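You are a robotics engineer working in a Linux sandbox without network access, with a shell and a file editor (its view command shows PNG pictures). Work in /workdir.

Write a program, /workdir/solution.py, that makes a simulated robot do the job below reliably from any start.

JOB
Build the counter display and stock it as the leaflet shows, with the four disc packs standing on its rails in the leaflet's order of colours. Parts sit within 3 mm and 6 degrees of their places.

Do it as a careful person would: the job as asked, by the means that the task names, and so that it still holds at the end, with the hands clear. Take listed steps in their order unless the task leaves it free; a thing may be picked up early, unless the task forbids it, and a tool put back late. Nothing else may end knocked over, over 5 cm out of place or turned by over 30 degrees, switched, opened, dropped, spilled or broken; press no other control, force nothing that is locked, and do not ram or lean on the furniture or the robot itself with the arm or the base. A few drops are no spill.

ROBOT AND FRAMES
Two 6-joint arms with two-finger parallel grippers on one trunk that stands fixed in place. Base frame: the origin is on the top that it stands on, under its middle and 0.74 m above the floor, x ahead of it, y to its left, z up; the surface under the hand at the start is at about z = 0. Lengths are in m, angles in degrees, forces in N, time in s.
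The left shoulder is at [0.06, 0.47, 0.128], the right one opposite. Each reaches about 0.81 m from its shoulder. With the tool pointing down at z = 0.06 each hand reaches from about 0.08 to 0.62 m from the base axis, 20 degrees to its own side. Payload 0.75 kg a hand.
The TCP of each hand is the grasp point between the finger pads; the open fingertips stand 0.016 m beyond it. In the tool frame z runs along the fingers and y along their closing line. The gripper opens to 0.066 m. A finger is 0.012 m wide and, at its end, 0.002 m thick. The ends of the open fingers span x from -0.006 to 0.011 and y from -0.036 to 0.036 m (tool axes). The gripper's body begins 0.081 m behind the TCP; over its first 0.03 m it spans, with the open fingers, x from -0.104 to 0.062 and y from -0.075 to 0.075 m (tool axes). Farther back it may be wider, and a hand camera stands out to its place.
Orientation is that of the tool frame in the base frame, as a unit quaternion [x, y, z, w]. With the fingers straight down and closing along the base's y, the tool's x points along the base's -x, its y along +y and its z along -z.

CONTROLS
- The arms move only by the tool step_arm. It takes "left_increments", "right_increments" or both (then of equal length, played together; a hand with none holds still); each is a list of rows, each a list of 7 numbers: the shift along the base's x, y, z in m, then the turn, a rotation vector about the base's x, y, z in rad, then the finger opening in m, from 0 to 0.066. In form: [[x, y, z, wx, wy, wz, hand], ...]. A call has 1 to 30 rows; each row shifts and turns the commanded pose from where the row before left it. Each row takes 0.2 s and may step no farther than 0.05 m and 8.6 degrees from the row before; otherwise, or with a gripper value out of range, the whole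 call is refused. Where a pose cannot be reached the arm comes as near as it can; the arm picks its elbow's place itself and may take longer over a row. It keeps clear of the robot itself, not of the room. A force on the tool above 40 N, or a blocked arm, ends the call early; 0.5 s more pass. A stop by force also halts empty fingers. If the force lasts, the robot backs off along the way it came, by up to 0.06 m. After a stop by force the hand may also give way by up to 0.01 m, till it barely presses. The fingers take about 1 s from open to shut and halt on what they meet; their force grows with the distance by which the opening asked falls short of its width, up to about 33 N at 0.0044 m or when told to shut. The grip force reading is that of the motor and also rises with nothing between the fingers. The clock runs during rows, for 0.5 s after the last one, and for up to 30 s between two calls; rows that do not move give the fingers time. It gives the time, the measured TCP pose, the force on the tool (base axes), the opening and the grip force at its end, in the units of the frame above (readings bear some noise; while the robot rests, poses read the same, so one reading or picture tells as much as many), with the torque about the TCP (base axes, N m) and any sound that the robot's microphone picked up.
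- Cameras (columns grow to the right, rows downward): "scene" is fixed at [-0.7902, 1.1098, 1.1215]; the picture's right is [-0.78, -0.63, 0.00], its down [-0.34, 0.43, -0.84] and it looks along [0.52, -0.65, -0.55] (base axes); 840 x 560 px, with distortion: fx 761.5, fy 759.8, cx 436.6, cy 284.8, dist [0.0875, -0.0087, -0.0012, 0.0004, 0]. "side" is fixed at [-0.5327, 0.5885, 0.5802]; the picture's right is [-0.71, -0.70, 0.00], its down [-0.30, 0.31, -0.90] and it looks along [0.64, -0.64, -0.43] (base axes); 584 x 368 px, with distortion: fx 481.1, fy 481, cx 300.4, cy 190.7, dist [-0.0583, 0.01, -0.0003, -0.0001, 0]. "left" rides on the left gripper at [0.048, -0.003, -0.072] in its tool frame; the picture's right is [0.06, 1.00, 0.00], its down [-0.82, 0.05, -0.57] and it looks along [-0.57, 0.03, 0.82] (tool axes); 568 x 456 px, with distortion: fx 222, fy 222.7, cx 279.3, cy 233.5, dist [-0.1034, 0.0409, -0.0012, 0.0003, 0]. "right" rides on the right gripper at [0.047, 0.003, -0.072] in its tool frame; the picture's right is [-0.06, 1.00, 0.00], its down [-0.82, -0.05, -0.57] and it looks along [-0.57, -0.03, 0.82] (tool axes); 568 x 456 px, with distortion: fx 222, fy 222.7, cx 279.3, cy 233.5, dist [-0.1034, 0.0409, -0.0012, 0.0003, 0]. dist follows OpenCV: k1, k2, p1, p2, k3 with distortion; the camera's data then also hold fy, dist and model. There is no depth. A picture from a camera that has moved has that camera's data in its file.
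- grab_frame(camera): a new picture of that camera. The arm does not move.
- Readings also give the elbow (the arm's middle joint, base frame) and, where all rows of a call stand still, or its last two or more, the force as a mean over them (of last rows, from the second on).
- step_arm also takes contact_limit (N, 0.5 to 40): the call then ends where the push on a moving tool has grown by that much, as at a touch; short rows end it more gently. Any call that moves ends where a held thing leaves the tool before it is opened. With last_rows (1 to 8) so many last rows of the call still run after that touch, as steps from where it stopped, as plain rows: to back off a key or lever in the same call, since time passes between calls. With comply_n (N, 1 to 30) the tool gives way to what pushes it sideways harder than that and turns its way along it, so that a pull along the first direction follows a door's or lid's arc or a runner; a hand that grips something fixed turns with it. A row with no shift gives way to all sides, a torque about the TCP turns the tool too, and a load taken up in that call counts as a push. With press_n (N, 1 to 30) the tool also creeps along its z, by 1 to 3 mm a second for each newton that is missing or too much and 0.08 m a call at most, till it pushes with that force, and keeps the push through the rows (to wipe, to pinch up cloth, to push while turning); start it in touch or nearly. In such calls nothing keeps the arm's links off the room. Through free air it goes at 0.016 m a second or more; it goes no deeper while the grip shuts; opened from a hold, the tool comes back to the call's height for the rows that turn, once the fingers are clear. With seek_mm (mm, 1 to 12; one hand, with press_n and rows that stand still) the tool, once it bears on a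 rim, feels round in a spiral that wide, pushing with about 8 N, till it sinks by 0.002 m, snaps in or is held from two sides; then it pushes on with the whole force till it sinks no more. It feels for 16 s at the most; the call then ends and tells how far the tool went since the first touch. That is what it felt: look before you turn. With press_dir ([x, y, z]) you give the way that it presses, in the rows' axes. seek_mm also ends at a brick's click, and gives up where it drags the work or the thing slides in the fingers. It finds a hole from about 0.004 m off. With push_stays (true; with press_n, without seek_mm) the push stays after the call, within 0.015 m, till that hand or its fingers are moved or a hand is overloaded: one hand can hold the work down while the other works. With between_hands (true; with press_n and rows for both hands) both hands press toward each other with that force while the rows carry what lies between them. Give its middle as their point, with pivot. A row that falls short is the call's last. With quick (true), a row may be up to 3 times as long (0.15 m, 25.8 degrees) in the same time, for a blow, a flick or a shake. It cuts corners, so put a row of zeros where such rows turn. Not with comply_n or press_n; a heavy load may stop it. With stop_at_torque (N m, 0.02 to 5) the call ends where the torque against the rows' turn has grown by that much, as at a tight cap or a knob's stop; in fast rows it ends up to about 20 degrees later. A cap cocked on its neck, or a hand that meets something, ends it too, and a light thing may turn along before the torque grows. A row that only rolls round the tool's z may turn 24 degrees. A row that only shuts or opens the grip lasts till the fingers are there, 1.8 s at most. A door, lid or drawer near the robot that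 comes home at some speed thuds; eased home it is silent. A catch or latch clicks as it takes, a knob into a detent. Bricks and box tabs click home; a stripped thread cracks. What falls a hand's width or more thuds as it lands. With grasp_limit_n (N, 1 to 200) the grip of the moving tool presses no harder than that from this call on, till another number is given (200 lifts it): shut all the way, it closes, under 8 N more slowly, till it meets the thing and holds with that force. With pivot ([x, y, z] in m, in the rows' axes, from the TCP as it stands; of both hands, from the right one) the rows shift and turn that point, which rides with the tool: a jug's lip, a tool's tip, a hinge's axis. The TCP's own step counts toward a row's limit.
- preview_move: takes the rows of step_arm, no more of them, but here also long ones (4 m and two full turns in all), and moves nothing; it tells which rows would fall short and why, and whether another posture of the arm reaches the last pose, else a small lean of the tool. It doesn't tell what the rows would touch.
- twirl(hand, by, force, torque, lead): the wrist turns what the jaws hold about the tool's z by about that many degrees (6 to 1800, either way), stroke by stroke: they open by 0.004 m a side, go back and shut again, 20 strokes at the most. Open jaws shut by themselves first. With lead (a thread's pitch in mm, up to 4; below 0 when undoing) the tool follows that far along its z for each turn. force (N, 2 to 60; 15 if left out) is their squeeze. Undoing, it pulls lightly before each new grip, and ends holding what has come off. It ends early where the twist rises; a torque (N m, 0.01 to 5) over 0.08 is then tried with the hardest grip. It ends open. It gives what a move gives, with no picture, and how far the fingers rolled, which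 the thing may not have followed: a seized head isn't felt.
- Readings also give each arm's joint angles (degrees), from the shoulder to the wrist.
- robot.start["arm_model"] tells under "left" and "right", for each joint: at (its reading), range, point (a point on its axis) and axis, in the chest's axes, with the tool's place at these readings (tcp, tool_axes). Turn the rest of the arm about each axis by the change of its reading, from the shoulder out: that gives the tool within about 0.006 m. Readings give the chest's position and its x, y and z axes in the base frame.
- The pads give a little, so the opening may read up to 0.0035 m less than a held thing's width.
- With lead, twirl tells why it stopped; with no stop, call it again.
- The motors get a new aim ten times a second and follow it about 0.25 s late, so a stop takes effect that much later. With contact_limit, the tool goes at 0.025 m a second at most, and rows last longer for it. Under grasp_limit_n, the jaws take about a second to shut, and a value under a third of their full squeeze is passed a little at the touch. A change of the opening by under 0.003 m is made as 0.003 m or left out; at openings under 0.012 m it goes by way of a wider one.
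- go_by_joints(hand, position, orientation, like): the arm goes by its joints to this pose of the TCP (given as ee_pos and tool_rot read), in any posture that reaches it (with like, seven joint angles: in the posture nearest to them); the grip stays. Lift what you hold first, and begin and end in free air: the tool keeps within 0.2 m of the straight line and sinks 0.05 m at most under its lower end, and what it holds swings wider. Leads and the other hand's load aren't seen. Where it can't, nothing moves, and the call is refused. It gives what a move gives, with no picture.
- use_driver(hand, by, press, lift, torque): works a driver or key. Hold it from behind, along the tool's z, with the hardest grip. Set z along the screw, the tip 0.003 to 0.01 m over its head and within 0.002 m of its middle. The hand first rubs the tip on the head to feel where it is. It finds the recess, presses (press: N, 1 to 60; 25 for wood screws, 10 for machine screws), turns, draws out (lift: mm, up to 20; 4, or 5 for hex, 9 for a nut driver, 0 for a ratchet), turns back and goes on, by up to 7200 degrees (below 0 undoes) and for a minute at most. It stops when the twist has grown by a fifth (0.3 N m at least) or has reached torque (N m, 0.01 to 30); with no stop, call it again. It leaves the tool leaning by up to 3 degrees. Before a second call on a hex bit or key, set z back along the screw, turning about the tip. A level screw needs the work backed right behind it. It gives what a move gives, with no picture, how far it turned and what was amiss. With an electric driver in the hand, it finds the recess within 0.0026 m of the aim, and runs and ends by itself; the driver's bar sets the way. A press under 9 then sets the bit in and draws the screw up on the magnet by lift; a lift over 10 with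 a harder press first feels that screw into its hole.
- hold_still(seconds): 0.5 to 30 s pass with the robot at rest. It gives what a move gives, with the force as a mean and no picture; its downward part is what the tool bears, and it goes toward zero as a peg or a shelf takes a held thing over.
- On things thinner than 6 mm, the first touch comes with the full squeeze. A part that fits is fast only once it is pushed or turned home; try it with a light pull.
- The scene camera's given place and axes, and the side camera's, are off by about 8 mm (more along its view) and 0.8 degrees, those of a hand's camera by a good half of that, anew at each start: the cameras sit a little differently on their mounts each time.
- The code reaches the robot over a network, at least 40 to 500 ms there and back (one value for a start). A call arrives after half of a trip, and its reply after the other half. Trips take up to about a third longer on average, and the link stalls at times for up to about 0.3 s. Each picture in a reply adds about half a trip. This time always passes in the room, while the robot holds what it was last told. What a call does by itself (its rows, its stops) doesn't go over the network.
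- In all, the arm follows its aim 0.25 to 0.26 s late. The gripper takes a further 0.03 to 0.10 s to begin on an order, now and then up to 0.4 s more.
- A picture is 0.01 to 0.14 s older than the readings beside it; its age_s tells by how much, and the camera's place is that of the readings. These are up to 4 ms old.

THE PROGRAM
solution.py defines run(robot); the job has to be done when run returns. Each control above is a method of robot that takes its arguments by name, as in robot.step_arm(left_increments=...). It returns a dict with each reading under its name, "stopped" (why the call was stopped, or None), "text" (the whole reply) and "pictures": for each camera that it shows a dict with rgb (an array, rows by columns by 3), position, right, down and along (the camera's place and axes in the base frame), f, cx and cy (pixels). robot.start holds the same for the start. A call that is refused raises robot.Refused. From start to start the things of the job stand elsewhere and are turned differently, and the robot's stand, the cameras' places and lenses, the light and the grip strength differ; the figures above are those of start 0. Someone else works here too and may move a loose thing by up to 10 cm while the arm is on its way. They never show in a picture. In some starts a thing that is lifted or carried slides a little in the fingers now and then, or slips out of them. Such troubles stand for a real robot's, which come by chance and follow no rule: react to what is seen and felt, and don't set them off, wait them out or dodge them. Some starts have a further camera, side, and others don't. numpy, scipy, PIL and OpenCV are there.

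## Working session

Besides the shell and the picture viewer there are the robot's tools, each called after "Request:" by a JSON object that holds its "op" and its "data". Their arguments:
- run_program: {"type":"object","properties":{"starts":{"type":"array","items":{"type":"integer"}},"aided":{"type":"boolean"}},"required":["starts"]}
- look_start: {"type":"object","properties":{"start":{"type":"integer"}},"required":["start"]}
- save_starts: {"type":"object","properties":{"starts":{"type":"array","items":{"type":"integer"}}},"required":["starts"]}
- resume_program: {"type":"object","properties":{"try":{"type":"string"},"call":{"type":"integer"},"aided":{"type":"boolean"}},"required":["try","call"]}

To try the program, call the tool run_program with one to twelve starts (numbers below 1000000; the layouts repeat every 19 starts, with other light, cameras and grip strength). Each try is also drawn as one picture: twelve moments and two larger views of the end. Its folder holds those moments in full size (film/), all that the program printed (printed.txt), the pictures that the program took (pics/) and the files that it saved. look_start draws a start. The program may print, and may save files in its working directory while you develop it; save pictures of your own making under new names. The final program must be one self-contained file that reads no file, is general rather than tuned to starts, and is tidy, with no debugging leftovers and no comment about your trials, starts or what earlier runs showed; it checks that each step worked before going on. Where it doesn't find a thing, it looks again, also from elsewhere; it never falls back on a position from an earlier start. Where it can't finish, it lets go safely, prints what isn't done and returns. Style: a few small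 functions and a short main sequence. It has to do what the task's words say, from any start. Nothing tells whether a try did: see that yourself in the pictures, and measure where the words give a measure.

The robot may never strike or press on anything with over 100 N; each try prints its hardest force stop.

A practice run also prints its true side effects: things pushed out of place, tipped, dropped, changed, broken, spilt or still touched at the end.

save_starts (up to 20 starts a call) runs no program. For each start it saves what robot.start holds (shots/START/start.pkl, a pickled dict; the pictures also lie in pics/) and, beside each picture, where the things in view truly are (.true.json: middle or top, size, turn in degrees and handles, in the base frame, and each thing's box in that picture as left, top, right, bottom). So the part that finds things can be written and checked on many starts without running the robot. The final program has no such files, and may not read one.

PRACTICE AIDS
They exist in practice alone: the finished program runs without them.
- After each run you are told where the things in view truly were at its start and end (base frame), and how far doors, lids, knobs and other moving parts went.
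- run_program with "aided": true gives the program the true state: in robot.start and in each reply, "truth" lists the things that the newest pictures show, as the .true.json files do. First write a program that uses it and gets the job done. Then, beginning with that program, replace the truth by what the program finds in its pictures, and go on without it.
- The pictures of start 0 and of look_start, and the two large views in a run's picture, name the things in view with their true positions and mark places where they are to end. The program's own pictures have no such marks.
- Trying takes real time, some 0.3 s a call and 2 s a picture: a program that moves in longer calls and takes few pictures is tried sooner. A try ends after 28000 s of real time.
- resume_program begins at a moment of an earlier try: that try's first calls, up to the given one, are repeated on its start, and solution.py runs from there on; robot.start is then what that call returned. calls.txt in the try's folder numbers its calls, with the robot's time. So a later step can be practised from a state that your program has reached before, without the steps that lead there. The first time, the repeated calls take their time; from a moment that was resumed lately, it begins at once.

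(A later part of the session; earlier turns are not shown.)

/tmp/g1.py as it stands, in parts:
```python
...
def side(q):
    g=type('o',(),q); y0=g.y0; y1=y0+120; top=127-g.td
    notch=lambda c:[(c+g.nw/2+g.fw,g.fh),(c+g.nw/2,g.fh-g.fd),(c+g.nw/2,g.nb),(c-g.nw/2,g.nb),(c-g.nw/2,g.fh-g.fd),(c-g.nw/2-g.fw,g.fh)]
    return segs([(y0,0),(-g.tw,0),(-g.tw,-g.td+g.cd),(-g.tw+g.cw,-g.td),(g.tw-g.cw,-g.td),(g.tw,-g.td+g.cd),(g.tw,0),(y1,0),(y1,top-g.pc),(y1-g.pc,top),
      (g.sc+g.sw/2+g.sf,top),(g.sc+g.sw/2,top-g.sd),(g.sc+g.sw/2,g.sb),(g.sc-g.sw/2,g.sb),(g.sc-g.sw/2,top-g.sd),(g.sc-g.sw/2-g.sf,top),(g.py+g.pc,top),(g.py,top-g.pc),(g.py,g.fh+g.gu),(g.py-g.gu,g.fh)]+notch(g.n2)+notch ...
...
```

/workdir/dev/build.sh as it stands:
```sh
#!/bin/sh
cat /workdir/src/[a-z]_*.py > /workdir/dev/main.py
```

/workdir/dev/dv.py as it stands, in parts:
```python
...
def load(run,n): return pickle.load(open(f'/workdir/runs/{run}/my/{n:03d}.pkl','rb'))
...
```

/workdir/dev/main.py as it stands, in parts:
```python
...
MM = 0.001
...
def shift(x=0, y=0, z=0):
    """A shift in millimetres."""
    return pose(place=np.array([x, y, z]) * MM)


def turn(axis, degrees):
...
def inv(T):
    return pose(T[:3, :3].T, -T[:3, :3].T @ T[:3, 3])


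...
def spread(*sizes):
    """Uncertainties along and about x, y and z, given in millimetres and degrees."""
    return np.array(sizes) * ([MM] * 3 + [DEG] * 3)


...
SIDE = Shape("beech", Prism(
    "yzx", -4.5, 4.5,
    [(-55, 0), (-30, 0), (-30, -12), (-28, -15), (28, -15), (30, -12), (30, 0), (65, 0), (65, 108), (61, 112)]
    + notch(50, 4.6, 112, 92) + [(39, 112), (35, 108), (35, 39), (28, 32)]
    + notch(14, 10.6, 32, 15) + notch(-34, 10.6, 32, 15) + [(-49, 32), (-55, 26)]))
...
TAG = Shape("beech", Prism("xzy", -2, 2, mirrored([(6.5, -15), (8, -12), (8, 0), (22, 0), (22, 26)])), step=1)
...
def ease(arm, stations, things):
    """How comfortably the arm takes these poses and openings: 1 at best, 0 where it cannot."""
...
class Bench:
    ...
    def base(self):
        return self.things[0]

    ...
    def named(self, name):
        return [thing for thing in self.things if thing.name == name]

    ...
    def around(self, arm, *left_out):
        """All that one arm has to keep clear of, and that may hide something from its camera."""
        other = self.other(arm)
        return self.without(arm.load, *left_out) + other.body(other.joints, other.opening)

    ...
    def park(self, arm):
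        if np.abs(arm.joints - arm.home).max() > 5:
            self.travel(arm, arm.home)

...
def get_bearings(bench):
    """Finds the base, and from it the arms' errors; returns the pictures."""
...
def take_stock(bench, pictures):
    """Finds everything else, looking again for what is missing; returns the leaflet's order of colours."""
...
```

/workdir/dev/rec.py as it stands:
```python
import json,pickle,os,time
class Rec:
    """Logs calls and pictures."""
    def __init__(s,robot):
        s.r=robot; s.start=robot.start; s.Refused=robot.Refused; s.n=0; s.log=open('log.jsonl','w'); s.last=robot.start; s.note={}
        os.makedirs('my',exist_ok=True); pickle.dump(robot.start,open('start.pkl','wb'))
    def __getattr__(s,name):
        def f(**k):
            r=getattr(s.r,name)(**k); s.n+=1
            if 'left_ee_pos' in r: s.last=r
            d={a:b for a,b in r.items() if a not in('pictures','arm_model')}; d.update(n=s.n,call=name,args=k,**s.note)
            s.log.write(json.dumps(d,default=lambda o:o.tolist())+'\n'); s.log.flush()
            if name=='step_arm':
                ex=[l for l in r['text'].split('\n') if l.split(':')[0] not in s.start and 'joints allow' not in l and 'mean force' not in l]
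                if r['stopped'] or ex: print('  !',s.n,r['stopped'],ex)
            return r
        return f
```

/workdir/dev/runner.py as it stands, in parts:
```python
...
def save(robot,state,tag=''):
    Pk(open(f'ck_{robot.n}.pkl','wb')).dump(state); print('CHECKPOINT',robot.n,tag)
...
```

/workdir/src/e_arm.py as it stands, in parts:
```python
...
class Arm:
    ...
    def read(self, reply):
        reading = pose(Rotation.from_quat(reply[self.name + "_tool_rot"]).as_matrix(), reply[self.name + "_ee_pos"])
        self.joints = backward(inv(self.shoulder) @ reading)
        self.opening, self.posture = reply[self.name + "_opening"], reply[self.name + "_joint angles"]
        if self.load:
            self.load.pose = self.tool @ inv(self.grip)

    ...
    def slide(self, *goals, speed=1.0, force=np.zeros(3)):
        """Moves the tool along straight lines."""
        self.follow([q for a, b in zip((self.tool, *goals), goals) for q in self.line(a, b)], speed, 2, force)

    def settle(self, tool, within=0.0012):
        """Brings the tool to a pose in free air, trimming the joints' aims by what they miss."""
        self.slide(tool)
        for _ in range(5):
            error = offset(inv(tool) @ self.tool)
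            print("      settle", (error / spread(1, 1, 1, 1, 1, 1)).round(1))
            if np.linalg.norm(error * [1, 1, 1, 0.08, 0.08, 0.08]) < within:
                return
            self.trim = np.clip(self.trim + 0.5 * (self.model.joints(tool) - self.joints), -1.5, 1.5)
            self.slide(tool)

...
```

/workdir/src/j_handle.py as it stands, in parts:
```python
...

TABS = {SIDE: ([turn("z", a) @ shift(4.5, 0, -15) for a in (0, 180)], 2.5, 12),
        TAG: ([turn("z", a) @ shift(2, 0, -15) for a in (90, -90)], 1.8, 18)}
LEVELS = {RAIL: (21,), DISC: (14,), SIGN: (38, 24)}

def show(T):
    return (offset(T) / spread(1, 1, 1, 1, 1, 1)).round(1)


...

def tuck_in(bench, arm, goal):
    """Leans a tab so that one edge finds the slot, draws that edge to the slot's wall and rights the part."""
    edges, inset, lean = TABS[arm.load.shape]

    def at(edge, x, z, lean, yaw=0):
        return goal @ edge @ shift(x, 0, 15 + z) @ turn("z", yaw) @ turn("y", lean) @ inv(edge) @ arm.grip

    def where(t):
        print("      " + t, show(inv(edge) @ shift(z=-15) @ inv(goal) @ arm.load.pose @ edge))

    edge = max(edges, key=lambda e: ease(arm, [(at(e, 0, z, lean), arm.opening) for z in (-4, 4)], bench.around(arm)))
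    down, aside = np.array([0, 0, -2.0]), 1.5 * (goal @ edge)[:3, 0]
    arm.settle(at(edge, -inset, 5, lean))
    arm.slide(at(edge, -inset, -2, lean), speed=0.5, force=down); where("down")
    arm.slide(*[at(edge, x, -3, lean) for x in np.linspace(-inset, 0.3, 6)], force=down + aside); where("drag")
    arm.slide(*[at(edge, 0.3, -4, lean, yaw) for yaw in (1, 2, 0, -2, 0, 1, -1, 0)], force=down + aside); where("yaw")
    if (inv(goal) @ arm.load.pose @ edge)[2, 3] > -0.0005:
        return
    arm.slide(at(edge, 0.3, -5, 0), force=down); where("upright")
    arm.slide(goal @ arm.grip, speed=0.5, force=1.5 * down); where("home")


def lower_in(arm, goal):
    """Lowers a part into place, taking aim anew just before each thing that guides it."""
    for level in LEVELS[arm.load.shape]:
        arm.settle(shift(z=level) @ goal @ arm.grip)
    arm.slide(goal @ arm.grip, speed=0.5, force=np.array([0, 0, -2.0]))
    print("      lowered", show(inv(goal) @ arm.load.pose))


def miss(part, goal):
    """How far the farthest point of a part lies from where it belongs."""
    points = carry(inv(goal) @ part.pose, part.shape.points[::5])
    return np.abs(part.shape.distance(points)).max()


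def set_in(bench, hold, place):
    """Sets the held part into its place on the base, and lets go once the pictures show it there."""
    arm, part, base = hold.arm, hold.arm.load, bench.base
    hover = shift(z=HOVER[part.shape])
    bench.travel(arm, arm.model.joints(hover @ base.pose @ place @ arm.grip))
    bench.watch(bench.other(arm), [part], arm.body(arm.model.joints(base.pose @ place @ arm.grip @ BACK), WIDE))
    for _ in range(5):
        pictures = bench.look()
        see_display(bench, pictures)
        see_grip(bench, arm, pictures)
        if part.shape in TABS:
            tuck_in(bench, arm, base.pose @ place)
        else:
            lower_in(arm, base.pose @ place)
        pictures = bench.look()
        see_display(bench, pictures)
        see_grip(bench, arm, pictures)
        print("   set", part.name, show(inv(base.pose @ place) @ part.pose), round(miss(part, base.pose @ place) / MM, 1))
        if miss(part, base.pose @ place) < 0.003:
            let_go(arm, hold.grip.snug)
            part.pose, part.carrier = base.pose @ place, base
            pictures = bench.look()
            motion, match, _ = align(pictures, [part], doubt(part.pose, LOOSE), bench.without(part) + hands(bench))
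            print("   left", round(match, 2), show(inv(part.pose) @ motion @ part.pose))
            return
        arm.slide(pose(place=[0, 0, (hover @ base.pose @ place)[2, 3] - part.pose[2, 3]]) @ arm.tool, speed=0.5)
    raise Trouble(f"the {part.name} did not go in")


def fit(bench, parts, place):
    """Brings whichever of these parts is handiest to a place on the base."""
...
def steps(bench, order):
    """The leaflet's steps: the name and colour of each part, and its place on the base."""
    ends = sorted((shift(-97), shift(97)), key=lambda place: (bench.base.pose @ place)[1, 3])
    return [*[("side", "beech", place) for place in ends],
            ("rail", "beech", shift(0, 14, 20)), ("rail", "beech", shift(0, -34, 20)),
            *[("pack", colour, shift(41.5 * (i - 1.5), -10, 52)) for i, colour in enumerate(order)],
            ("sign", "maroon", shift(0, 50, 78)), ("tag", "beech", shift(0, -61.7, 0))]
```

```bash
cd /workdir && python - <<'E'
p='src/j_handle.py'; s=open(p).read()
a=s.index("TABS = {"); b=s.index("LEVELS =")
s=s[:a]+s[b:]
a=s.index("def tuck_in("); b=s.index("def lower_in(")
s=s[:a]+'''def tuck_in(bench, arm, goal):
    """Leans a side so that one edge of its tab finds the slot, draws that edge to the wall and rights the side."""
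    def at(edge, x, z, lean, yaw=0):
        return goal @ edge @ shift(x, 0, 15 + z) @ turn("z", yaw) @ turn("y", lean) @ inv(edge) @ arm.grip

    def where(t):
        print("      " + t, show(inv(edge) @ shift(z=-15) @ inv(goal) @ arm.load.pose @ edge))

    edge = max((turn("z", a) @ shift(4.5, 0, -15) for a in (0, 180)),
               key=lambda e: ease(arm, [(at(e, 0, z, LEAN), arm.opening) for z in (-4, 4)], bench.around(arm)))
    down, aside = np.array([0, 0, -2.0]), 1.5 * (goal @ edge)[:3, 0]
    arm.settle(at(edge, -2.5, 5, LEAN), 0.0015)
    arm.slide(at(edge, -2.5, -2, LEAN), speed=0.5, force=down); where("down")
    arm.slide(*[at(edge, x, -3, LEAN) for x in np.linspace(-2.5, 0.3, 6)], force=down + aside); where("drag")
    arm.slide(*[at(edge, 0.3, -4, LEAN, yaw) for yaw in (1, 2, 0, -2, 0, 1, -1, 0)], force=down + aside); where("yaw")
    if (inv(goal) @ arm.load.pose @ edge)[2, 3] < -0.0005:
        arm.slide(at(edge, 0.3, -5, 0), force=down); where("upright")
        arm.slide(goal @ arm.grip, speed=0.5, force=1.5 * down); where("home")


def peck_in(bench, arm, goal):
    """Taps the upright tag down wherever the slot may still be, until its tab sinks in."""
    spots = np.arange(-3, 3, 0.1)
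    chance, bias = np.exp(-0.5 * (spots / 1.2) ** 2), np.zeros(2)
    arm.settle(goal @ shift(z=18) @ arm.grip)
    for _ in range(18):
        wanted = np.array([0, spots[np.convolve(chance, np.ones(7), "same").argmax()]])
        arm.slide(*[goal @ shift(*(wanted + bias), z) @ arm.grip for z in (18, 11.5)], speed=0.7)
        tip = (inv(goal) @ arm.load.pose @ shift(z=-15))[:3, 3] / MM
        print("      peck", wanted.round(1), tip.round(1))
        if tip[2] < -2:
            return arm.slide(goal @ shift(*tip[:2]) @ arm.grip, speed=0.5, force=np.array([0, 0, -1.0]))
        chance *= 1 - 0.85 * np.exp(-0.5 * ((spots - tip[1]) / 0.25) ** 2)
        bias += 0.5 * (wanted - tip[:2])


'''+s[b:]
s=s.replace("def lower_in(arm, goal):","def lower_in(bench, arm, goal):").replace('''        if part.shape in TABS:
            tuck_in(bench, arm, base.pose @ place)
        else:
            lower_in(arm, base.pose @ place)
''','''        {SIDE: tuck_in, TAG: peck_in}.get(part.shape, lower_in)(bench, arm, base.pose @ place)
''').replace("LEVELS = {","LEAN = 12\nLEVELS = {")
open(p,'w').write(s)
p='src/e_arm.py'; s=open(p).read()
s=s.replace('''            print("      settle", (error / spread(1, 1, 1, 1, 1, 1)).round(1))\n''','')
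open(p,'w').write(s)
E
sh dev/build.sh
cat > solution.py <<'E'
import sys; sys.path.insert(0,'/workdir/dev')
from runner import *
def run(robot):
    robot=Rec(robot); t0=time.process_time(); quiet()
    bench=Bench(robot); order=take_stock(bench,get_bearings(bench)); save(robot,(bench,order,0),'stock')
    for i,(name,colour,place) in enumerate(steps(bench,order)):
        try:
            fit(bench,[t for t in bench.named(name) if t.colour==colour and t.carrier is not bench.base],place)
        except Trouble as e:
            save(robot,(bench,order,i),'trouble'); say('TROUBLE',i,name,e,robot.n); return
        save(robot,(bench,order,i+1),name)
    for arm in bench.arms: bench.park(arm)
    say('DONE',time.process_time()-t0)
E
cat >> dev/runner.py <<'E'
import builtins
_print=builtins.print
def quiet():
    """Sends prints to debug.txt; say() prints to both."""
    f=open('debug.txt','w')
    def p(*a,**k): _print(*a,file=f,flush=True)
    builtins.print=p
def say(*a):
    if builtins.print is not _print: builtins.print(*a)
    _print(*a)
E
```

```text
(no output)
```

Request:
{"op": "run_program", "data": {"starts": [38,39,40,41,42,43]}}

```text
start 38: the program ran to its end; ended at 988 s after 389 calls; force stops 0; side effects: none; picture: runs/019_start38/film.png
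truly, at the start (base frame, m): display base middle [0.238, 0.05, 0.011], turned -8.0 degrees; display side middle [0.351, 0.307, 0.069], turned -78.0 degrees; display side middle [0.363, 0.254, 0.069], turned -78.0 degrees; price tag middle [0.369, 0.202, 0.025], turned -78.0 degrees; header sign middle [0.215, 0.281, 0.035], turned -114.0 degrees; beaded rail middle [0.216, -0.246, 0.019], turned -86.0 degrees; beaded rail middle [0.268, -0.243, 0.019], turned -86.0 degrees; disc pack middle [0.269, -0.428, 0.035], turned -85.0 degrees; disc pack middle [0.04, -0.27, 0.035], turned 2.0 degrees; disc pack middle [0.1, -0.127, 0.035], turned -86.0 degrees; disc pack middle [0.425, -0.46, 0.035], turned -72.0 degrees; pack rest middle [0.37, -0.245, 0.007], turned -90.0 degrees; rail rest middle [0.241, -0.244, 0.011], turned -86.0 degrees; leaflet middle [0.569, -0.002, 0.133], turned -90.0 degrees; parts rack middle [0.358, 0.252, 0.01], turned -78.0 degrees; sign rest middle [0.215, 0.281, 0.008], turned -114.0 degrees
truly, at the end (base frame, m): display base middle [0.238, 0.05, 0.011], turned -8.0 degrees; display side middle [0.335, 0.044, 0.071], turned -8.0 degrees; display side middle [0.143, 0.07, 0.071], turned -8.0 degrees; price tag middle [0.23, -0.009, 0.027], turned -6.0 degrees; header sign middle [0.245, 0.101, 0.13], turned 172.0 degrees; beaded rail middle [0.24, 0.066, 0.042], turned -8.0 degrees; beaded rail middle [0.233, 0.018, 0.042], turned -8.0 degrees; disc pack middle [0.174, 0.05, 0.073], turned -8.0 degrees; disc pack middle [0.216, 0.045, 0.073], turned -8.0 degrees; disc pack middle [0.256, 0.039, 0.073], turned 172.0 degrees; disc pack middle [0.299, 0.034, 0.073], turned -8.0 degrees; sign rest middle [0.213, 0.282, 0.008], turned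 -113.0 degrees; rail rest middle [0.238, -0.245, 0.011], turned -87.0 degrees; parts rack middle [0.358, 0.255, 0.01], turned -77.0 degrees; pack rest middle [0.37, -0.245, 0.007], turned -90.0 degrees; clamp bar middle [0.215, -0.67, 0.016], turned -90.0 degrees
DONE 110.709803875

start 39: the program ran to its end; ended at 888 s after 387 calls; force stops 0; side effects: di sign is still touched; picture: runs/019_start39/film.png
truly, at the start (base frame, m): display base middle [0.259, 0.025, 0.011], turned -150.0 degrees; display side middle [0.365, 0.308, 0.069], turned -96.0 degrees; display side middle [0.359, 0.253, 0.069], turned -96.0 degrees; price tag middle [0.349, 0.202, 0.025], turned -96.0 degrees; header sign middle [0.236, 0.276, 0.035], turned -68.0 degrees; beaded rail middle [0.222, -0.29, 0.019], turned -88.0 degrees; beaded rail middle [0.274, -0.288, 0.019], turned -88.0 degrees; disc pack middle [0.144, -0.235, 0.035], turned 148.0 degrees; disc pack middle [0.557, -0.246, 0.035], turned 27.0 degrees; disc pack middle [0.455, -0.377, 0.035], turned -99.0 degrees; disc pack middle [0.374, -0.215, 0.04], turned -87.0 degrees; pack rest middle [0.376, -0.242, 0.007], turned -87.0 degrees; parts rack middle [0.354, 0.254, 0.01], turned -96.0 degrees; rail rest middle [0.247, -0.289, 0.011], turned -88.0 degrees; leaflet middle [0.548, 0.022, 0.133], turned -88.0 degrees; sign rest middle [0.236, 0.276, 0.008], turned -68.0 degrees
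truly, at the end (base frame, m): display base middle [0.259, 0.026, 0.011], turned -150.0 degrees; display side middle [0.347, 0.069, 0.071], turned -150.0 degrees; display side middle [0.179, -0.029, 0.071], turned -150.0 degrees; price tag middle [0.348, 0.205, 0.025], turned -97.0 degrees; header sign middle [0.285, -0.018, 0.167], turned 30.0 degrees; beaded rail middle [0.268, 0.012, 0.042], turned -150.0 degrees; beaded rail middle [0.243, 0.054, 0.042], turned -150.0 degrees; disc pack middle [0.309, 0.064, 0.073], turned -150.0 degrees; disc pack middle [0.273, 0.043, 0.073], turned -150.0 degrees; disc pack middle [0.238, 0.023, 0.073], turned -150.0 degrees; disc pack middle [0.202, 0.002, 0.073], turned 30.0 degrees; leaflet middle [0.548, 0.022, 0.133], turned -88.0 degrees; pack rest middle [0.375, -0.242, 0.007], turned -87.0 degrees; parts rack middle [0.354, 0.256, 0.01], turned -97.0 degrees; rail rest middle [0.247, -0.29, 0.011], turned -89.0 degrees; sign rest middle [0.236, 0.276, 0.008], turned -68.0 degrees
TROUBLE 8 sign the sign did not go in 387

start 40: the program ran to its end; ended at 969 s after 406 calls; force stops 0; side effects: di price is still touched; picture: runs/019_start40/film.png
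truly, at the start (base frame, m): display base middle [0.308, 0.02, 0.011], turned -90.0 degrees; display side middle [0.388, 0.349, 0.069], turned -112.0 degrees; display side middle [0.367, 0.298, 0.069], turned -112.0 degrees; price tag middle [0.343, 0.252, 0.025], turned -112.0 degrees; header sign middle [0.156, 0.218, 0.035], turned -88.0 degrees; beaded rail middle [0.146, -0.258, 0.019], turned -72.0 degrees; beaded rail middle [0.195, -0.243, 0.019], turned -72.0 degrees; disc pack middle [0.168, -0.042, 0.035], turned 126.0 degrees; disc pack middle [0.412, 0.006, 0.035], turned -13.0 degrees; disc pack middle [0.501, -0.388, 0.035], turned 21.0 degrees; disc pack middle [0.37, -0.154, 0.041], turned 60.0 degrees; pack rest middle [0.375, -0.241, 0.007], turned -87.0 degrees; leaflet middle [0.56, 0.058, 0.133], turned -91.0 degrees; parts rack middle [0.363, 0.3, 0.01], turned -112.0 degrees; rail rest middle [0.17, -0.251, 0.011], turned -72.0 degrees; sign rest middle [0.156, 0.218, 0.008], turned -88.0 degrees
truly, at the end (base frame, m): display base middle [0.306, 0.022, 0.011], turned -90.0 degrees; display side middle [0.314, -0.075, 0.071], turned -90.0 degrees; display side middle [0.314, 0.119, 0.071], turned -90.0 degrees; price tag middle [0.251, 0.022, 0.064], turned -89.0 degrees; header sign middle [0.359, 0.022, 0.13], turned 90.0 degrees; beaded rail middle [0.324, 0.023, 0.042], turned -90.0 degrees; beaded rail middle [0.275, 0.023, 0.042], turned -90.0 degrees; disc pack middle [0.299, 0.085, 0.073], turned 90.0 degrees; disc pack middle [0.303, 0.044, 0.076], turned 91.0 degrees; disc pack middle [0.303, 0.003, 0.076], turned -90.0 degrees; disc pack middle [0.299, -0.04, 0.073], turned -90.0 degrees; sign rest middle [0.158, 0.218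, 0.008], turned -88.0 degrees; pack rest middle [0.374, -0.241, 0.007], turned -87.0 degrees; rail rest middle [0.173, -0.25, 0.011], turned -73.0 degrees; leaflet middle [0.56, 0.058, 0.133], turned -91.0 degrees; parts rack middle [0.365, 0.305, 0.01], turned -111.0 degrees
TROUBLE 9 tag the tag did not go in 406

start 41: the program ran to its end; ended at 1048 s after 466 calls; force stops 0; side effects: none; picture: runs/019_start41/film.png
truly, at the start (base frame, m): display base middle [0.279, 0.02, 0.011], turned -87.0 degrees; display side middle [0.377, 0.349, 0.069], turned -112.0 degrees; display side middle [0.357, 0.299, 0.069], turned -112.0 degrees; price tag middle [0.332, 0.252, 0.025], turned -112.0 degrees; header sign middle [0.218, 0.317, 0.035], turned -79.0 degrees; beaded rail middle [0.202, -0.274, 0.019], turned -99.0 degrees; beaded rail middle [0.253, -0.282, 0.019], turned -99.0 degrees; disc pack middle [0.265, -0.454, 0.035], turned 14.0 degrees; disc pack middle [0.419, -0.071, 0.035], turned -156.0 degrees; disc pack middle [0.435, -0.38, 0.035], turned -19.0 degrees; disc pack middle [0.132, -0.017, 0.035], turned -140.0 degrees; parts rack middle [0.352, 0.3, 0.01], turned -112.0 degrees; sign rest middle [0.218, 0.317, 0.008], turned -79.0 degrees; leaflet middle [0.566, 0.034, 0.133], turned -87.0 degrees; pack rest middle [0.37, -0.245, 0.007], turned -90.0 degrees; rail rest middle [0.227, -0.278, 0.011], turned -99.0 degrees
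truly, at the end (base frame, m): display base middle [0.279, 0.024, 0.011], turned -87.0 degrees; display side middle [0.281, 0.121, 0.071], turned -87.0 degrees; display side middle [0.291, -0.072, 0.071], turned -87.0 degrees; price tag middle [0.219, 0.021, 0.027], turned -87.0 degrees; header sign middle [0.331, 0.027, 0.13], turned -87.0 degrees; beaded rail middle [0.296, 0.025, 0.042], turned -87.0 degrees; beaded rail middle [0.247, 0.023, 0.042], turned -87.0 degrees; disc pack middle [0.268, 0.086, 0.073], turned 93.0 degrees; disc pack middle [0.27, 0.046, 0.073], turned 93.0 degrees; disc pack middle [0.272, 0.004, 0.073], turned -87.0 degrees; disc pack middle [0.275, -0.037, 0.073], turned 93.0 degrees; sign rest middle [0.217, 0.317, 0.008], turned -79.0 degrees; rail rest middle [0.226, -0.278, 0.011], turned -99.0 degrees; parts rack middle [0.353, 0.302, 0.01], turned -112.0 degrees; pack rest middle [0.37, -0.245, 0.007], turned -90.0 degrees; clamp bar middle [0.215, -0.67, 0.016], turned -90.0 degrees
DONE 105.118047019

start 42: the program ran to its end; ended at 924 s after 387 calls; force stops 0; side effects: di price is still touched; picture: runs/019_start42/film.png
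truly, at the start (base frame, m): display base middle [0.35, 0.019, 0.011], turned -101.0 degrees; display side middle [0.394, 0.35, 0.069], turned -88.0 degrees; display side middle [0.396, 0.295, 0.069], turned -88.0 degrees; price tag middle [0.393, 0.243, 0.025], turned -88.0 degrees; header sign middle [0.247, 0.332, 0.035], turned -125.0 degrees; beaded rail middle [0.162, -0.224, 0.019], turned -91.0 degrees; beaded rail middle [0.214, -0.225, 0.019], turned -91.0 degrees; disc pack middle [0.46, -0.367, 0.035], turned 92.0 degrees; disc pack middle [0.187, 0.125, 0.035], turned 45.0 degrees; disc pack middle [0.283, -0.432, 0.035], turned -101.0 degrees; disc pack middle [0.214, 0.024, 0.035], turned -24.0 degrees; leaflet middle [0.559, -0.019, 0.133], turned -89.0 degrees; pack rest middle [0.37, -0.245, 0.007], turned -90.0 degrees; parts rack middle [0.391, 0.294, 0.01], turned -88.0 degrees; sign rest middle [0.247, 0.332, 0.008], turned -125.0 degrees; rail rest middle [0.187, -0.225, 0.011], turned -91.0 degrees
truly, at the end (base frame, m): display base middle [0.35, 0.022, 0.011], turned -101.0 degrees; display side middle [0.376, 0.115, 0.071], turned -101.0 degrees; display side middle [0.339, -0.075, 0.071], turned -101.0 degrees; price tag middle [0.292, 0.033, 0.027], turned -100.0 degrees; header sign middle [0.402, 0.012, 0.13], turned -101.0 degrees; beaded rail middle [0.319, 0.027, 0.042], turned -101.0 degrees; beaded rail middle [0.367, 0.018, 0.042], turned -101.0 degrees; disc pack middle [0.355, 0.083, 0.073], turned 79.0 degrees; disc pack middle [0.347, 0.042, 0.073], turned -101.0 degrees; disc pack middle [0.339, 0.002, 0.073], turned -101.0 degrees; disc pack middle [0.331, -0.038, 0.073], turned -101.0 degrees; leaflet middle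 [0.559, -0.019, 0.133], turned -89.0 degrees; rail rest middle [0.189, -0.225, 0.011], turned -92.0 degrees; parts rack middle [0.391, 0.294, 0.01], turned -88.0 degrees; pack rest middle [0.37, -0.245, 0.007], turned -90.0 degrees; sign rest middle [0.246, 0.332, 0.008], turned -125.0 degrees
TROUBLE 9 tag the tag was not seen in the fingers 387

start 43: the program ran to its end; ended at 1086 s after 411 calls; force stops 0; side effects: none; picture: runs/019_start43/film.png
truly, at the start (base frame, m): display base middle [0.236, -0.027, 0.011], turned -92.0 degrees; display side middle [0.409, 0.286, 0.069], turned -80.0 degrees; display side middle [0.418, 0.232, 0.069], turned -80.0 degrees; price tag middle [0.422, 0.18, 0.025], turned -80.0 degrees; header sign middle [0.256, 0.268, 0.035], turned -79.0 degrees; beaded rail middle [0.194, -0.277, 0.019], turned -108.0 degrees; beaded rail middle [0.243, -0.293, 0.019], turned -108.0 degrees; disc pack middle [0.485, -0.327, 0.035], turned 146.0 degrees; disc pack middle [0.41, -0.405, 0.035], turned 141.0 degrees; disc pack middle [0.394, -0.061, 0.035], turned -28.0 degrees; disc pack middle [0.36, 0.054, 0.035], turned -44.0 degrees; pack rest middle [0.394, -0.276, 0.007], turned -85.0 degrees; rail rest middle [0.218, -0.285, 0.011], turned -108.0 degrees; parts rack middle [0.414, 0.231, 0.01], turned -80.0 degrees; sign rest middle [0.256, 0.268, 0.008], turned -79.0 degrees; leaflet middle [0.619, -0.03, 0.133], turned -90.0 degrees
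truly, at the end (base frame, m): display base middle [0.235, -0.029, 0.011], turned -93.0 degrees; display side middle [0.247, 0.068, 0.071], turned -93.0 degrees; display side middle [0.237, -0.126, 0.071], turned -93.0 degrees; price tag middle [0.175, -0.026, 0.027], turned -93.0 degrees; header sign middle [0.287, -0.032, 0.13], turned 87.0 degrees; beaded rail middle [0.252, -0.029, 0.042], turned -93.0 degrees; beaded rail middle [0.203, -0.027, 0.042], turned 87.0 degrees; disc pack middle [0.231, 0.035, 0.073], turned 87.0 degrees; disc pack middle [0.228, -0.007, 0.073], turned -93.0 degrees; disc pack middle [0.226, -0.048, 0.073], turned -92.0 degrees; disc pack middle [0.224, -0.092, 0.073], turned -93.0 degrees; rail rest middle [0.217, -0.285, 0.011], turned -108.0 degrees; sign rest middle [0.254, 0.268, 0.008], turned -79.0 degrees; pack rest middle [0.394, -0.276, 0.007], turned -85.0 degrees; parts rack middle [0.411, 0.236, 0.01], turned -81.0 degrees; clamp bar middle [0.265, -0.72, 0.016], turned -90.0 degrees
DONE 102.699818486
```

```bash
cd /workdir; tail -32 runs/019_start39/debug.txt; echo ======; grep -v peck runs/019_start40/debug.txt | tail -75
```

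```text
      display 0.63 [ 0.1  0.1 -0.8  0.1  0.  -0.2]
      grip 0.75 [-0.8  0.8  2.5 -0.3 -0.1 -0.3]
      lowered [-0.5 -1.2 19.1 -2.4 -0.3 -0.3]
      display 0.64 [-0.  -0.3 -0.1  0.1 -0.2  0. ]
      grip 0.8 [ 1.5  0.4  0.7  0.5 -1.3 -0.3]
   set sign [ 0.6 -1.3 19.8 -1.8 -1.9 -0.6] 23.4
      display 0.69 [-0.1  0.2  0.1  0.   0.   0.1]
      grip 0.77 [ 0.1 -0.4 -0.6 -0.6  0.7  0.4]
      lowered [ 1.3 -0.9 15.6 -1.8 -0.4  0.1]
      display 0.66 [-0.  -0.  -0.2  0.  -0.1 -0. ]
      grip 0.78 [ 0.5  0.6  0.1  0.8  0.3 -0.2]
   set sign [ 1.7 -0.4 16.  -1.  -0.2 -0. ] 16.4
      display 0.68 [ 0.1  0.   0.1 -0.   0.  -0. ]
      grip 0.78 [ 0.1 -0.5  0.5 -0.7  0.3 -0.3]
      lowered [ 0.5 -2.3 15.7 -1.8 -0.5 -0.3]
      display 0.66 [ 0.2  0.4  0.2 -0.3 -0.  -0.1]
      grip 0.76 [0.3 0.7 0.2 1.2 0.4 0.1]
   set sign [ 1.  -0.6 16.  -1.  -0.2 -0.1] 16.3
      display 0.67 [ 0.1 -0.2  0.   0.1  0.   0.2]
      grip 0.79 [-0.2 -0.4  0.4 -1.   0.4 -0.3]
      lowered [ 3.9 -0.7  8.4 -0.9 -0.8  0.2]
      display 0.64 [-0.4 -0.  -0.5 -0.  -0.  -0. ]
      grip 0.79 [-2.9  0.5  0.5  0.5  4.6 -0.3]
   set sign [ 0.5 -0.2  9.4 -0.4  3.8 -0.1] 16.7
      display 0.66 [ 0.  -0.   0.3  0.1  0.  -0.1]
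      grip 0.77 [ 0.3 -0.1  0.5 -0.7  0.  -0.1]
      lowered [-0.6 -0.7  2.3 -0.9 -0.5 -0.3]
      display 0.63 [-0.1 -0.1 -0.4 -0.1 -0.2  0.1]
      grip 0.79 [0.5 0.6 0.1 0.2 0.4 0.3]
   set sign [-0.6 -0.1  2.8 -0.8 -0.3 -0.1] 3.4
CHECKPOINT 387 trouble
TROUBLE 8 sign the sign did not go in 387
======
   left 0.81 [ 0.7 -0.1  0.1 -2.4  0.7 -0.1]
CHECKPOINT 248 pack
pack  0.74 right 1.00 tilt 3 elbow 76 right 0.74 tilt 10 elbow 53  2 4
   pick pack 0.98 [-2.4  0.3  0.   0.1  0.5  0.4]
      at [ 1.2  0.   2.2 -0.1 -0.1  0.1]
      shut [ 0.7 -0.2  2.7 -0.1 -0.1  0.1] 0.0187
      display 0.6 [-0.6 -0.1 -0.7  0.  -0.2  0. ]
      grip 0.83 [ 0.3  0.4  0.1 -0.1  0.6 -0.2]
      lowered [-0.3 -1.4  0.4  0.   0.1 -0.3]
      display 0.58 [-0.3 -0.   0.1 -0.  -0.2 -0. ]
      grip 0.82 [-1.4  2.4 -0.4  3.1  0.   0.1]
   set pack [-1.1  0.9 -0.1  3.1  0.4 -0.2] 1.4
      opened [ 0.1  0.   0.  -0.   0.  -0. ]
      back [ -1.   -0.3 -50.1   0.    0.   -0.3]
   left 0.89 [-0.9 -0.3 -0.5 -1.   0.7  0.2]
CHECKPOINT 278 pack
pack  0.74 right 1.00 tilt 4 elbow 76 right 0.74 tilt 1 elbow 57  4 4
   pick pack 0.93 [ 0.3 -1.3 -0.2 -0.  -0.2 -0. ]
      at [ 1.1  0.6  1.7 -0.5  0.   0.1]
      shut [ 0.4  0.5  4.1 -0.4  0.  -0.2] 0.0187
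      display 0.61 [ 0.2 -0.6  0.7 -0.2  0.2  0. ]
      grip 0.81 [-0.7 -2.  -2.6 -0.6  0.1 -0.6]
      lowered [ 0.1 -0.3 -1.   0.   0.1  0. ]
      display 0.61 [-0.1 -0.2  0.6  0.1  0.2  0.1]
      grip 0.78 [-0.3 -0.  -0.4 -0.4  0.1 -0.1]
   set pack [-0.1 -0.5 -1.7 -0.3  0.4 -0.1] 1.9
      opened [-0.   0.1 -0.1 -0.   0.  -0. ]
      back [  0.1  -0.8 -48.9   0.2   0.1  -0. ]
   left 0.88 [ 0.3 -0.5 -0.6 -0.3 -0.1  0. ]
CHECKPOINT 307 pack
sign  0.89 left 0.94 tilt 15 elbow 110 left 0.94 tilt 15 elbow 56  70 52
   pick sign 0.94 [-0.4  0.   0.3 -0.  -0.1 -0.1]
      at [ 0.9  1.9  1.  -0.1  0.1 -0.3]
      shut [ 1.5  1.6  2.   0.1  0.4 -0.3] 0.0029
      display 0.58 [-0.6  1.6 -0.   0.  -0.4 -0.4]
      grip 0.81 [ 1.5  0.4 -1.8  0.1  0.5  0. ]
      lowered [ 0.6  0.4 -0.9 -0.  -0.  -0.3]
      display 0.54 [-0.3 -0.3 -1.4 -0.1  0.1  0. ]
      grip 0.85 [-1.1 -0.5  0.4  0.   1.1  0.3]
   set sign [-0.3  0.1  0.9  0.1  1.   0. ] 2.8
      opened [-0.7 -0.1 -0.1 -0.  -0.3 -0. ]
      back [ -0.4  -1.8 -49.8  -0.1  -0.2  -0.3]
   left 0.76 [ 2.3 -0.1  0.2  0.5  0.8  0.1]
CHECKPOINT 335 sign
tag   0.48 left 0.69 tilt 20 elbow 120 left 0.69 tilt 20 elbow 78  49 14
   pick tag 0.54 [-2.7 -3.1  0.3  0.6 -0.1  1.2]
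      at [-0.7 -2.1  1.7 -0.  -0.5 -0.3]
      shut [-1.  -2.3  1.8  0.1 -0.5 -0.3] 0.0429
      display 0.53 [-0.1 -0.5 -0.1 -0.2  0.3  0.4]
      grip 0.59 [-1.6  1.4 -5.3 -5.3  1.2 -0.2]
      display 0.51 [ 0.1 -0.4 -0.2 -0.2  0.1  0.2]
      grip 0.66 [-2.4  1.5  0.2  2.5  1.1 -0.3]
   set tag [-1.4  3.4 11.4  3.5  0.4 -0.3] 11.8
      display 0.5 [-0.4 -0.1 -0.2 -0.1  0.1  0. ]
      grip 0.63 [ 0.7 -1.6  0.5 -1.9  0.1 -0.1]
      display 0.52 [ 0.3 -0.2  0.1 -0.1  0.1  0. ]
      grip 0.57 [ 3.7  2.8  2.   2.2 -2.7 -0.7]
   set tag [ 4.1  6.1 12.6  2.8 -3.4 -0.1] 14.8
      display 0.54 [ 0.5  0.2  0.7  0.2  0.  -0.1]
      grip 0.64 [  0.1  -5.1  -0.1 -10.6   0.9   0.2]
      display 0.51 [-0.8 -0.4 -0.8 -0.4  0.1  0. ]
      grip 0.74 [ 0.8  1.2  0.7  4.6 -0.5 -0.1]
   set tag [ 1.1  1.8 -0.5  4.8 -0.6  0.2] 3.1
      display 0.51 [-0.3 -0.2 -0.3 -0.1 -0.  -0.2]
      grip 0.65 [-0.7 -3.  -0.6 -4.2 -0.1 -0.2]
      display 0.5 [ 0.2 -0.4  0.2 -0.   0.1  0.2]
      grip 0.78 [ 1.9  2.3  0.6  0.5 -0.9 -0.3]
   set tag [ 1.1  6.7  7.4  1.2 -1.3  0.1] 10.1
      display 0.56 [-0.3  0.  -0.1  0.1 -0.1 -0.4]
      grip 0.61 [ 0.9  1.3  1.   6.9 -0.5  0.1]
      display 0.54 [ 0.1 -0.1  0.4  0.1  0.1  0.1]
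      grip 0.5 [ 2.1 -3.  -5.4 -2.2 -2.1  0.2]
   set tag [ 1.8  7.2  1.2 -1.5 -3.2  0.8] 8.5
CHECKPOINT 406 trouble
TROUBLE 9 tag the tag did not go in 406
```

```bash
cd /workdir && grep -n -A16 "^pack" runs/019_start40/debug.txt | sed -n 17,36p; grep peck runs/019_start40/debug.txt | head -30; ls runs/019_start40/my | tail -24 | tr '\n' ' '; cat > dev/ov.py <<'E'
import cv2,numpy as np,sys,glob
run=sys.argv[1]; ims=[]
for n in sys.argv[2:]:
    im=cv2.imread(glob.glob(f'/workdir/runs/{run}/my/{int(n):03d}_*')[0])
    if im.shape[1]<1000: im=np.hstack([im,0*im])
    ims.append(im)
im=np.vstack(ims); im=(255*(im/255.)**0.7).astype(np.uint8)
if len(ims)>2: im=cv2.resize(im,None,fx=.7,fy=.7,interpolation=cv2.INTER_AREA)
cv2.imwrite('/workdir/v/a.png',im)
E
```

```text
95-      at [ 1.3 -2.1  3.   0.5  0.1  0.1]
96-      shut [ 2.5 -2.7  3.6  0.9  0.5 -0. ] 0.019
97-      display 0.6 [ 0.3 -0.  -0.6  0.1 -0.   0.1]
98-      grip 0.83 [ 0.4  0.9  0.4 -2.8 -2.3 -0.5]
99-      lowered [ 0.3 -0.4 -0.7 -0.1 -0.2 -0.3]
100-      display 0.61 [ 0.   0.  -0.1 -0.1 -0.1 -0.1]
101-      grip 0.79 [-0.2 -0.3  0.4 -2.4  0.5  0.1]
102-   set pack [ 0.  -0.5 -0.2 -2.6  0.3 -0.2] 0.6
103-      opened [ 0.2  0.3 -0.1 -0.1  0.1  0.1]
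104-      back [ -1.4  -0.1 -51.2  -0.1   0.1  -0.2]
105-   left 0.81 [ 0.7 -0.1  0.1 -2.4  0.7 -0.1]
106-CHECKPOINT 248 pack
107:pack  0.74 right 1.00 tilt 3 elbow 76 right 0.74 tilt 10 elbow 53  2 4
108-   pick pack 0.98 [-2.4  0.3  0.   0.1  0.5  0.4]
109-      at [ 1.2  0.   2.2 -0.1 -0.1  0.1]
110-      shut [ 0.7 -0.2  2.7 -0.1 -0.1  0.1] 0.0187
111-      display 0.6 [-0.6 -0.1 -0.7  0.  -0.2  0. ]
112-      grip 0.83 [ 0.3  0.4  0.1 -0.1  0.6 -0.2]
113-      lowered [-0.3 -1.4  0.4  0.   0.1 -0.3]
114-      display 0.58 [-0.3 -0.   0.1 -0.  -0.2 -0. ]
      peck [0. 0.] [-0.5 -0.3 -2.3]
      peck [0. 0.] [ 0.6 -0.  -3.1]
      peck [0. 0.] [ 0.  -0.1 -4.4]
      peck [0. 0.] [ 0.9  0.7 -3.2]
      peck [0. 0.] [ 0.1  1.8 -1.5]
      peck [0. 0.] [ 0.5 -2.4 -1.7]
      peck [0. 0.] [-0.3  1.5 -1.7]
      peck [0. 0.] [-0.5  0.5 -1.8]
      peck [ 0.  -0.3] [ 1.3 -2.  -1.7]
      peck [ 0.  -0.3] [-0.7  0.9 -2.1]
052_base.jpg 053_sign.jpg 054_sign.jpg 055_tag.jpg 056_base.jpg 057_tag.jpg 058_base.jpg 059_tag.jpg 060_base.jpg 061_tag.jpg 062_base.jpg 063_tag.jpg 064_base.jpg 065_tag.jpg 066_base.jpg 067_tag.jpg 068_base.jpg 069_tag.jpg 070_base.jpg 071_tag.jpg 072_base.jpg 073_tag.jpg 074_base.jpg 075_tag.jpg 
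```

```bash
cd /workdir && python dev/ov.py 019_start40 55 57 59 58
```

```text
(no output)
```

View /workdir/v/a.png

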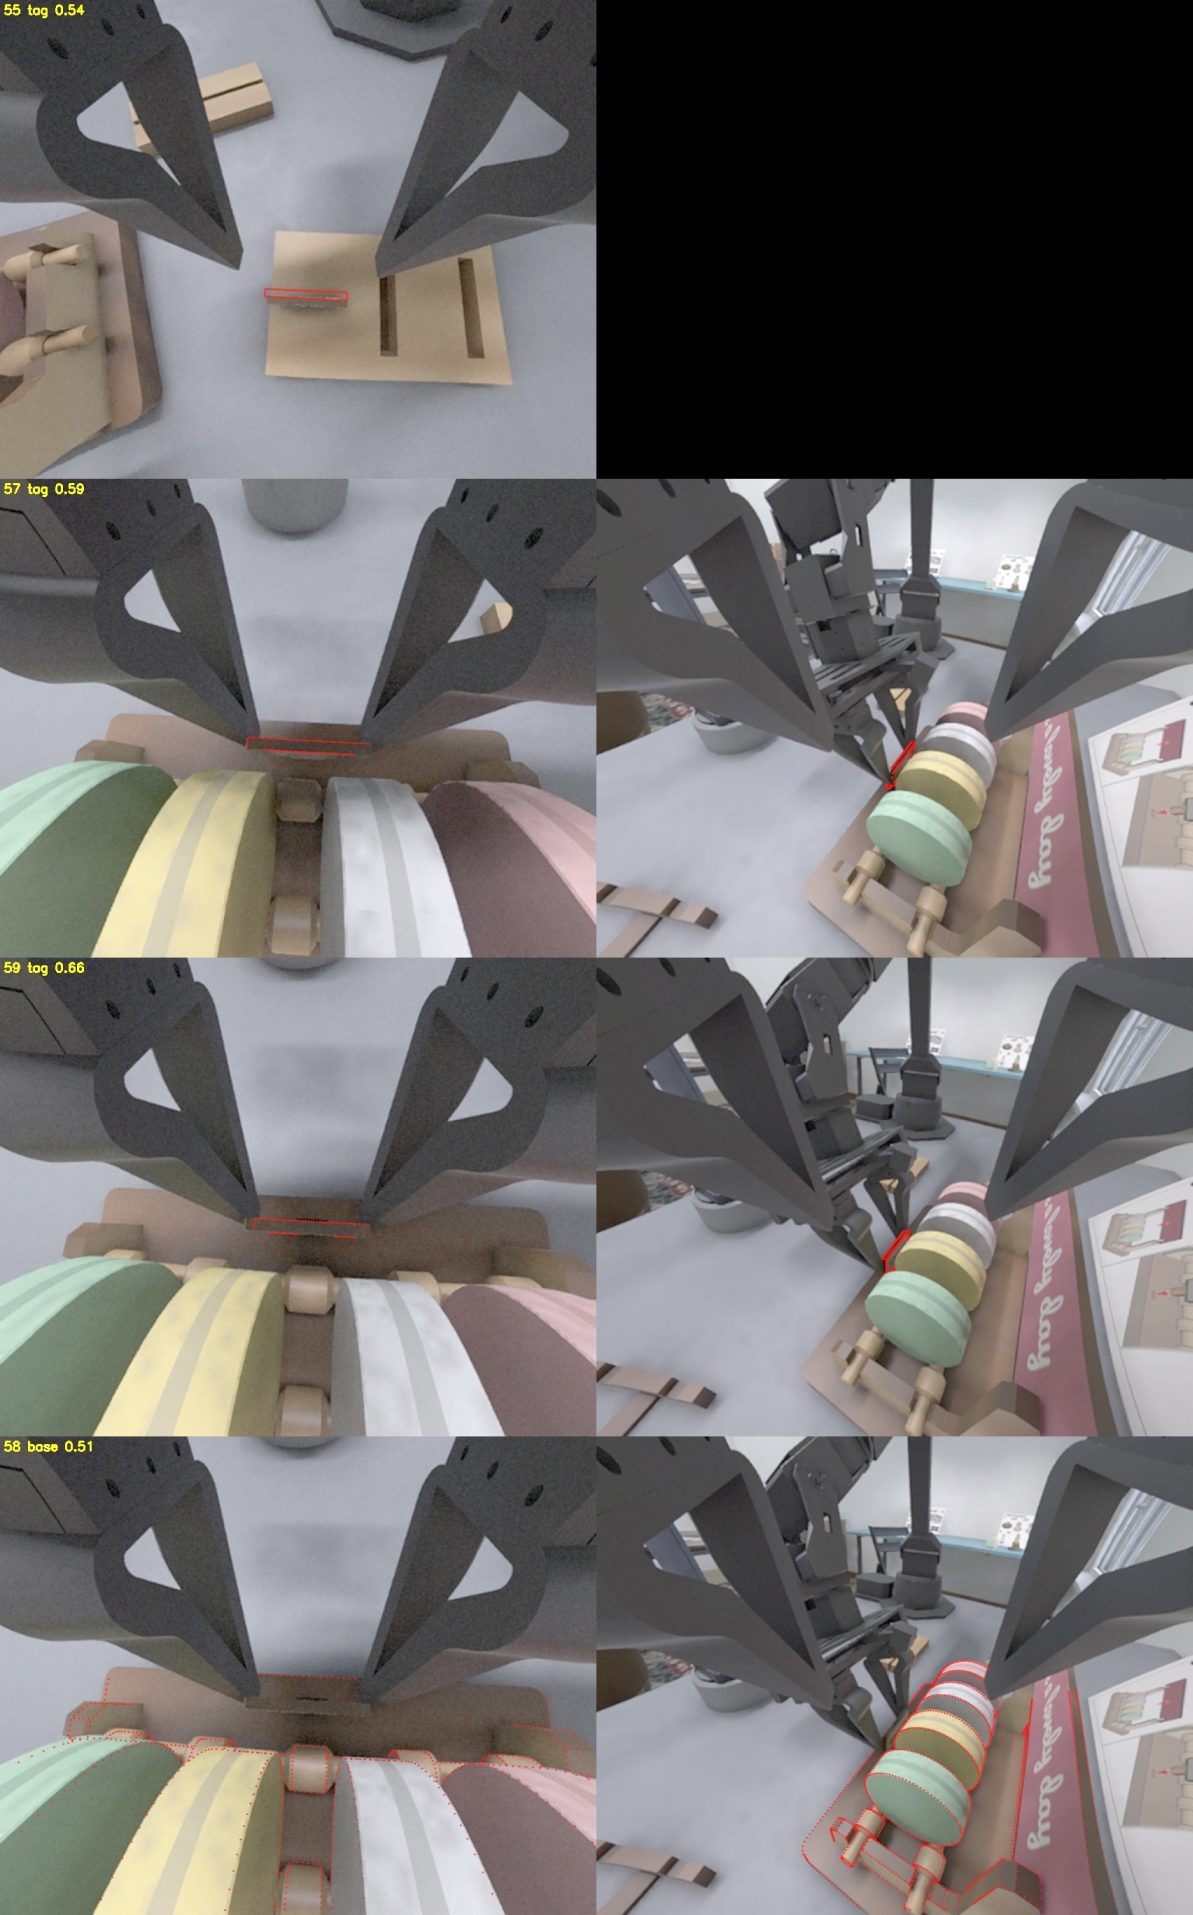

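```bash
cd /workdir && tail -22 runs/019_start42/debug.txt; ls runs/019_start42/my | tail -3; for s in 38 41 43; do echo == $s; grep -E "^   set|HANDOVER" runs/019_start$s/debug.txt; grep -c peck runs/019_start$s/debug.txt; done; n=$(ls runs/019_start42/my | tail -1 | cut -c1-3); python dev/ov.py 019_start42 $((10#$n-2)) $((10#$n))
```

```text
      grip 0.79 [ 1.1  0.4 -0.1  0.3 -0.3 -0.1]
   set sign [ 0.  -0.5  0.4 -0.2 -0.1 -0.3] 1.0
      opened [ 0.1 -0.1 -0.2  0.  -0.  -0. ]
      back [  0.9   1.9 -49.3  -0.   -0.    0.1]
   left 0.86 [ 1.1  0.   1.   0.1 -0.2 -0.2]
CHECKPOINT 356 sign
tag   0.51 left 0.72 tilt 10 elbow 101 left 0.72 tilt 10 elbow 74  45 21
   pick tag 0.96 [ 0.8  0.2 -2.2 -0.   0.1  0.3]
      at [ 0.3 -0.1  2.1  0.2  0.4 -0.8]
      shut [ 0.2 -0.2  2.2  0.2  0.4 -0.8] 0.0429
      display 0.64 [-0.  -0.5  0.5 -0.3  0.2 -0.1]
      grip 0.62 [-1.4  0.2 -0.1 -0.4  0.6 -0.8]
      peck [0. 0.] [ 0.2  0.9 -0.4]
      peck [ 0.  -0.1] [ 0.9  1.5 -0.4]
      peck [ 0.  -0.1] [-1.2 -0.  -0.4]
      peck [ 0.  -0.8] [ 0.9 -1.7 -0.4]
      peck [ 0.  -0.7] [ 0.9 -1.9 -0.5]
      peck [ 0.  -0.7] [ 0.4 -1.3 -0.6]
      peck [ 0.  -0.6] [-1.9 -1.1 -6.2]
      display 0.66 [-0.3 -0.2  0.4  0.1  0.1 -0.1]
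CHECKPOINT 387 trouble
TROUBLE 9 tag the tag was not seen in the fingers 387
058_tag.jpg
059_base.jpg
060_tag.jpg
== 38
   set side [-0.2 -0.3  1.2  0.8  0.3  0.5] 2.8
   set side [ 0.5 -0.   0.5 -0.7  0.1  0.6] 1.4
   set rail [ 0.7  0.9 -0.  -0.8 -0.3  0.1] 1.3
   set rail [-0.2 -0.7  0.  -0.1 -0.1  0. ] 0.8
   set pack [-2.7  0.7 -1.1  0.5  0.2  0. ] 3.0
   set pack [-1.5  0.9 -0.7  0.5 -0.3  0.2] 1.9
   set pack [ 0.5  0.3 -1.6 -0.5 -0.1  0.1] 1.7
   set pack [-1.3  0.5 -0.9  0.3  0.  -0.1] 1.6
   set pack [ 0.2 -0.4 -0.8  0.4 -0.1 -0.1] 1.0
   set sign [ 0.4  1.2 -0.3  0.6 -0.  -0.1] 1.4
   set tag [ 1.3 -0.1  1.5 -0.8 -2.7  0.8] 2.6
1
== 41
   set side [-0.2 -0.3  1.4 -0.2  0.4  0.2] 1.5
   set side [ 0.2 -0.5  0.5 -0.3  0.2  0.4] 1.0
   set rail [-1.2 -0.5 -0.1  0.3  0.2 -0.2] 1.2
   set rail [-0.6 -0.3  0.2 -0.1 -0.1 -0. ] 0.7
   set pack [ 0.7 -0.  -0.5 -0.9 -0.1 -0.8] 1.2
   set pack [-1.9 -1.5  1.8 -0.4  0.4 -0.4] 3.0
   set pack [-1.9 -1.5  1.4 -0.9  0.5 -0.4] 2.8
   set pack [ 1.5  0.7 -0.9  2.5 -0.1 -0.3] 1.9
   set pack [-1.3 -0.6 -1.9  2.4  0.   0.2] 2.4
   set sign [ 3.5  0.4  7.6  0.2 -3.5  0.1] 14.1
   set sign [ 2.1  0.1 14.4  0.   0.2 -0. ] 14.7
   set sign [ 2.4  0.7 14.4  0.2  0.1 -0. ] 14.6
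   set sign [ 3.1  0.7 14.3  0.2  0.1 -0.1] 14.5
   set sign [ 0.9  0.4  0.7 -0.1  0.1 -0.1] 1.3
   set tag [ 1.1 -2.3  1.8  1.1  0.4  0.6] 3.5
   set tag [ 1.4 -1.7  2.  -0.8 -1.1 -0.1] 2.7
16
== 43
side  0.18 left 0.94 tilt 15 elbow 67 right 0.72 tilt 50 elbow 109 HANDOVER 39 13
side  0.21 left 0.94 tilt 15 elbow 57 right 0.72 tilt 50 elbow 109 HANDOVER 37 13
   set side [ 0.3 -0.9 -0.6 -0.   0.  -0.1] 1.1
   set side [ 0.5  0.  11.2 -9.   0.3 -0.1] 18.5
   set side [0.4 0.3 0.9 0.1 0.3 0.1] 1.3
   set rail [-0.7 -0.1 -0.3 -0.6  0.1 -0.3] 0.8
   set rail [ 0.2  0.  -0.5  0.2 -0.1 -0.1] 0.7
   set pack [-1.2 -0.  -0.4 -0.1  1.2 -0.7] 2.1
   set pack [-0.1 -1.  -0.6 -3.   0.6 -0. ] 1.2
   set pack [ 0.5  0.3 -1.2  0.7  0.2 -0.4] 1.3
   set pack [-0.5  0.3  1.1  0.3 -0.2  0.6] 1.3
   set sign [-0.   0.3  0.5  0.7 -0.2  0.2] 1.0
   set tag [-0.6  3.9  9.5 -8.9 -0.8 -0. ] 12.1
   set tag [-0.1 -0.8 -1.1  2.6  0.   0.4] 2.0
4
```

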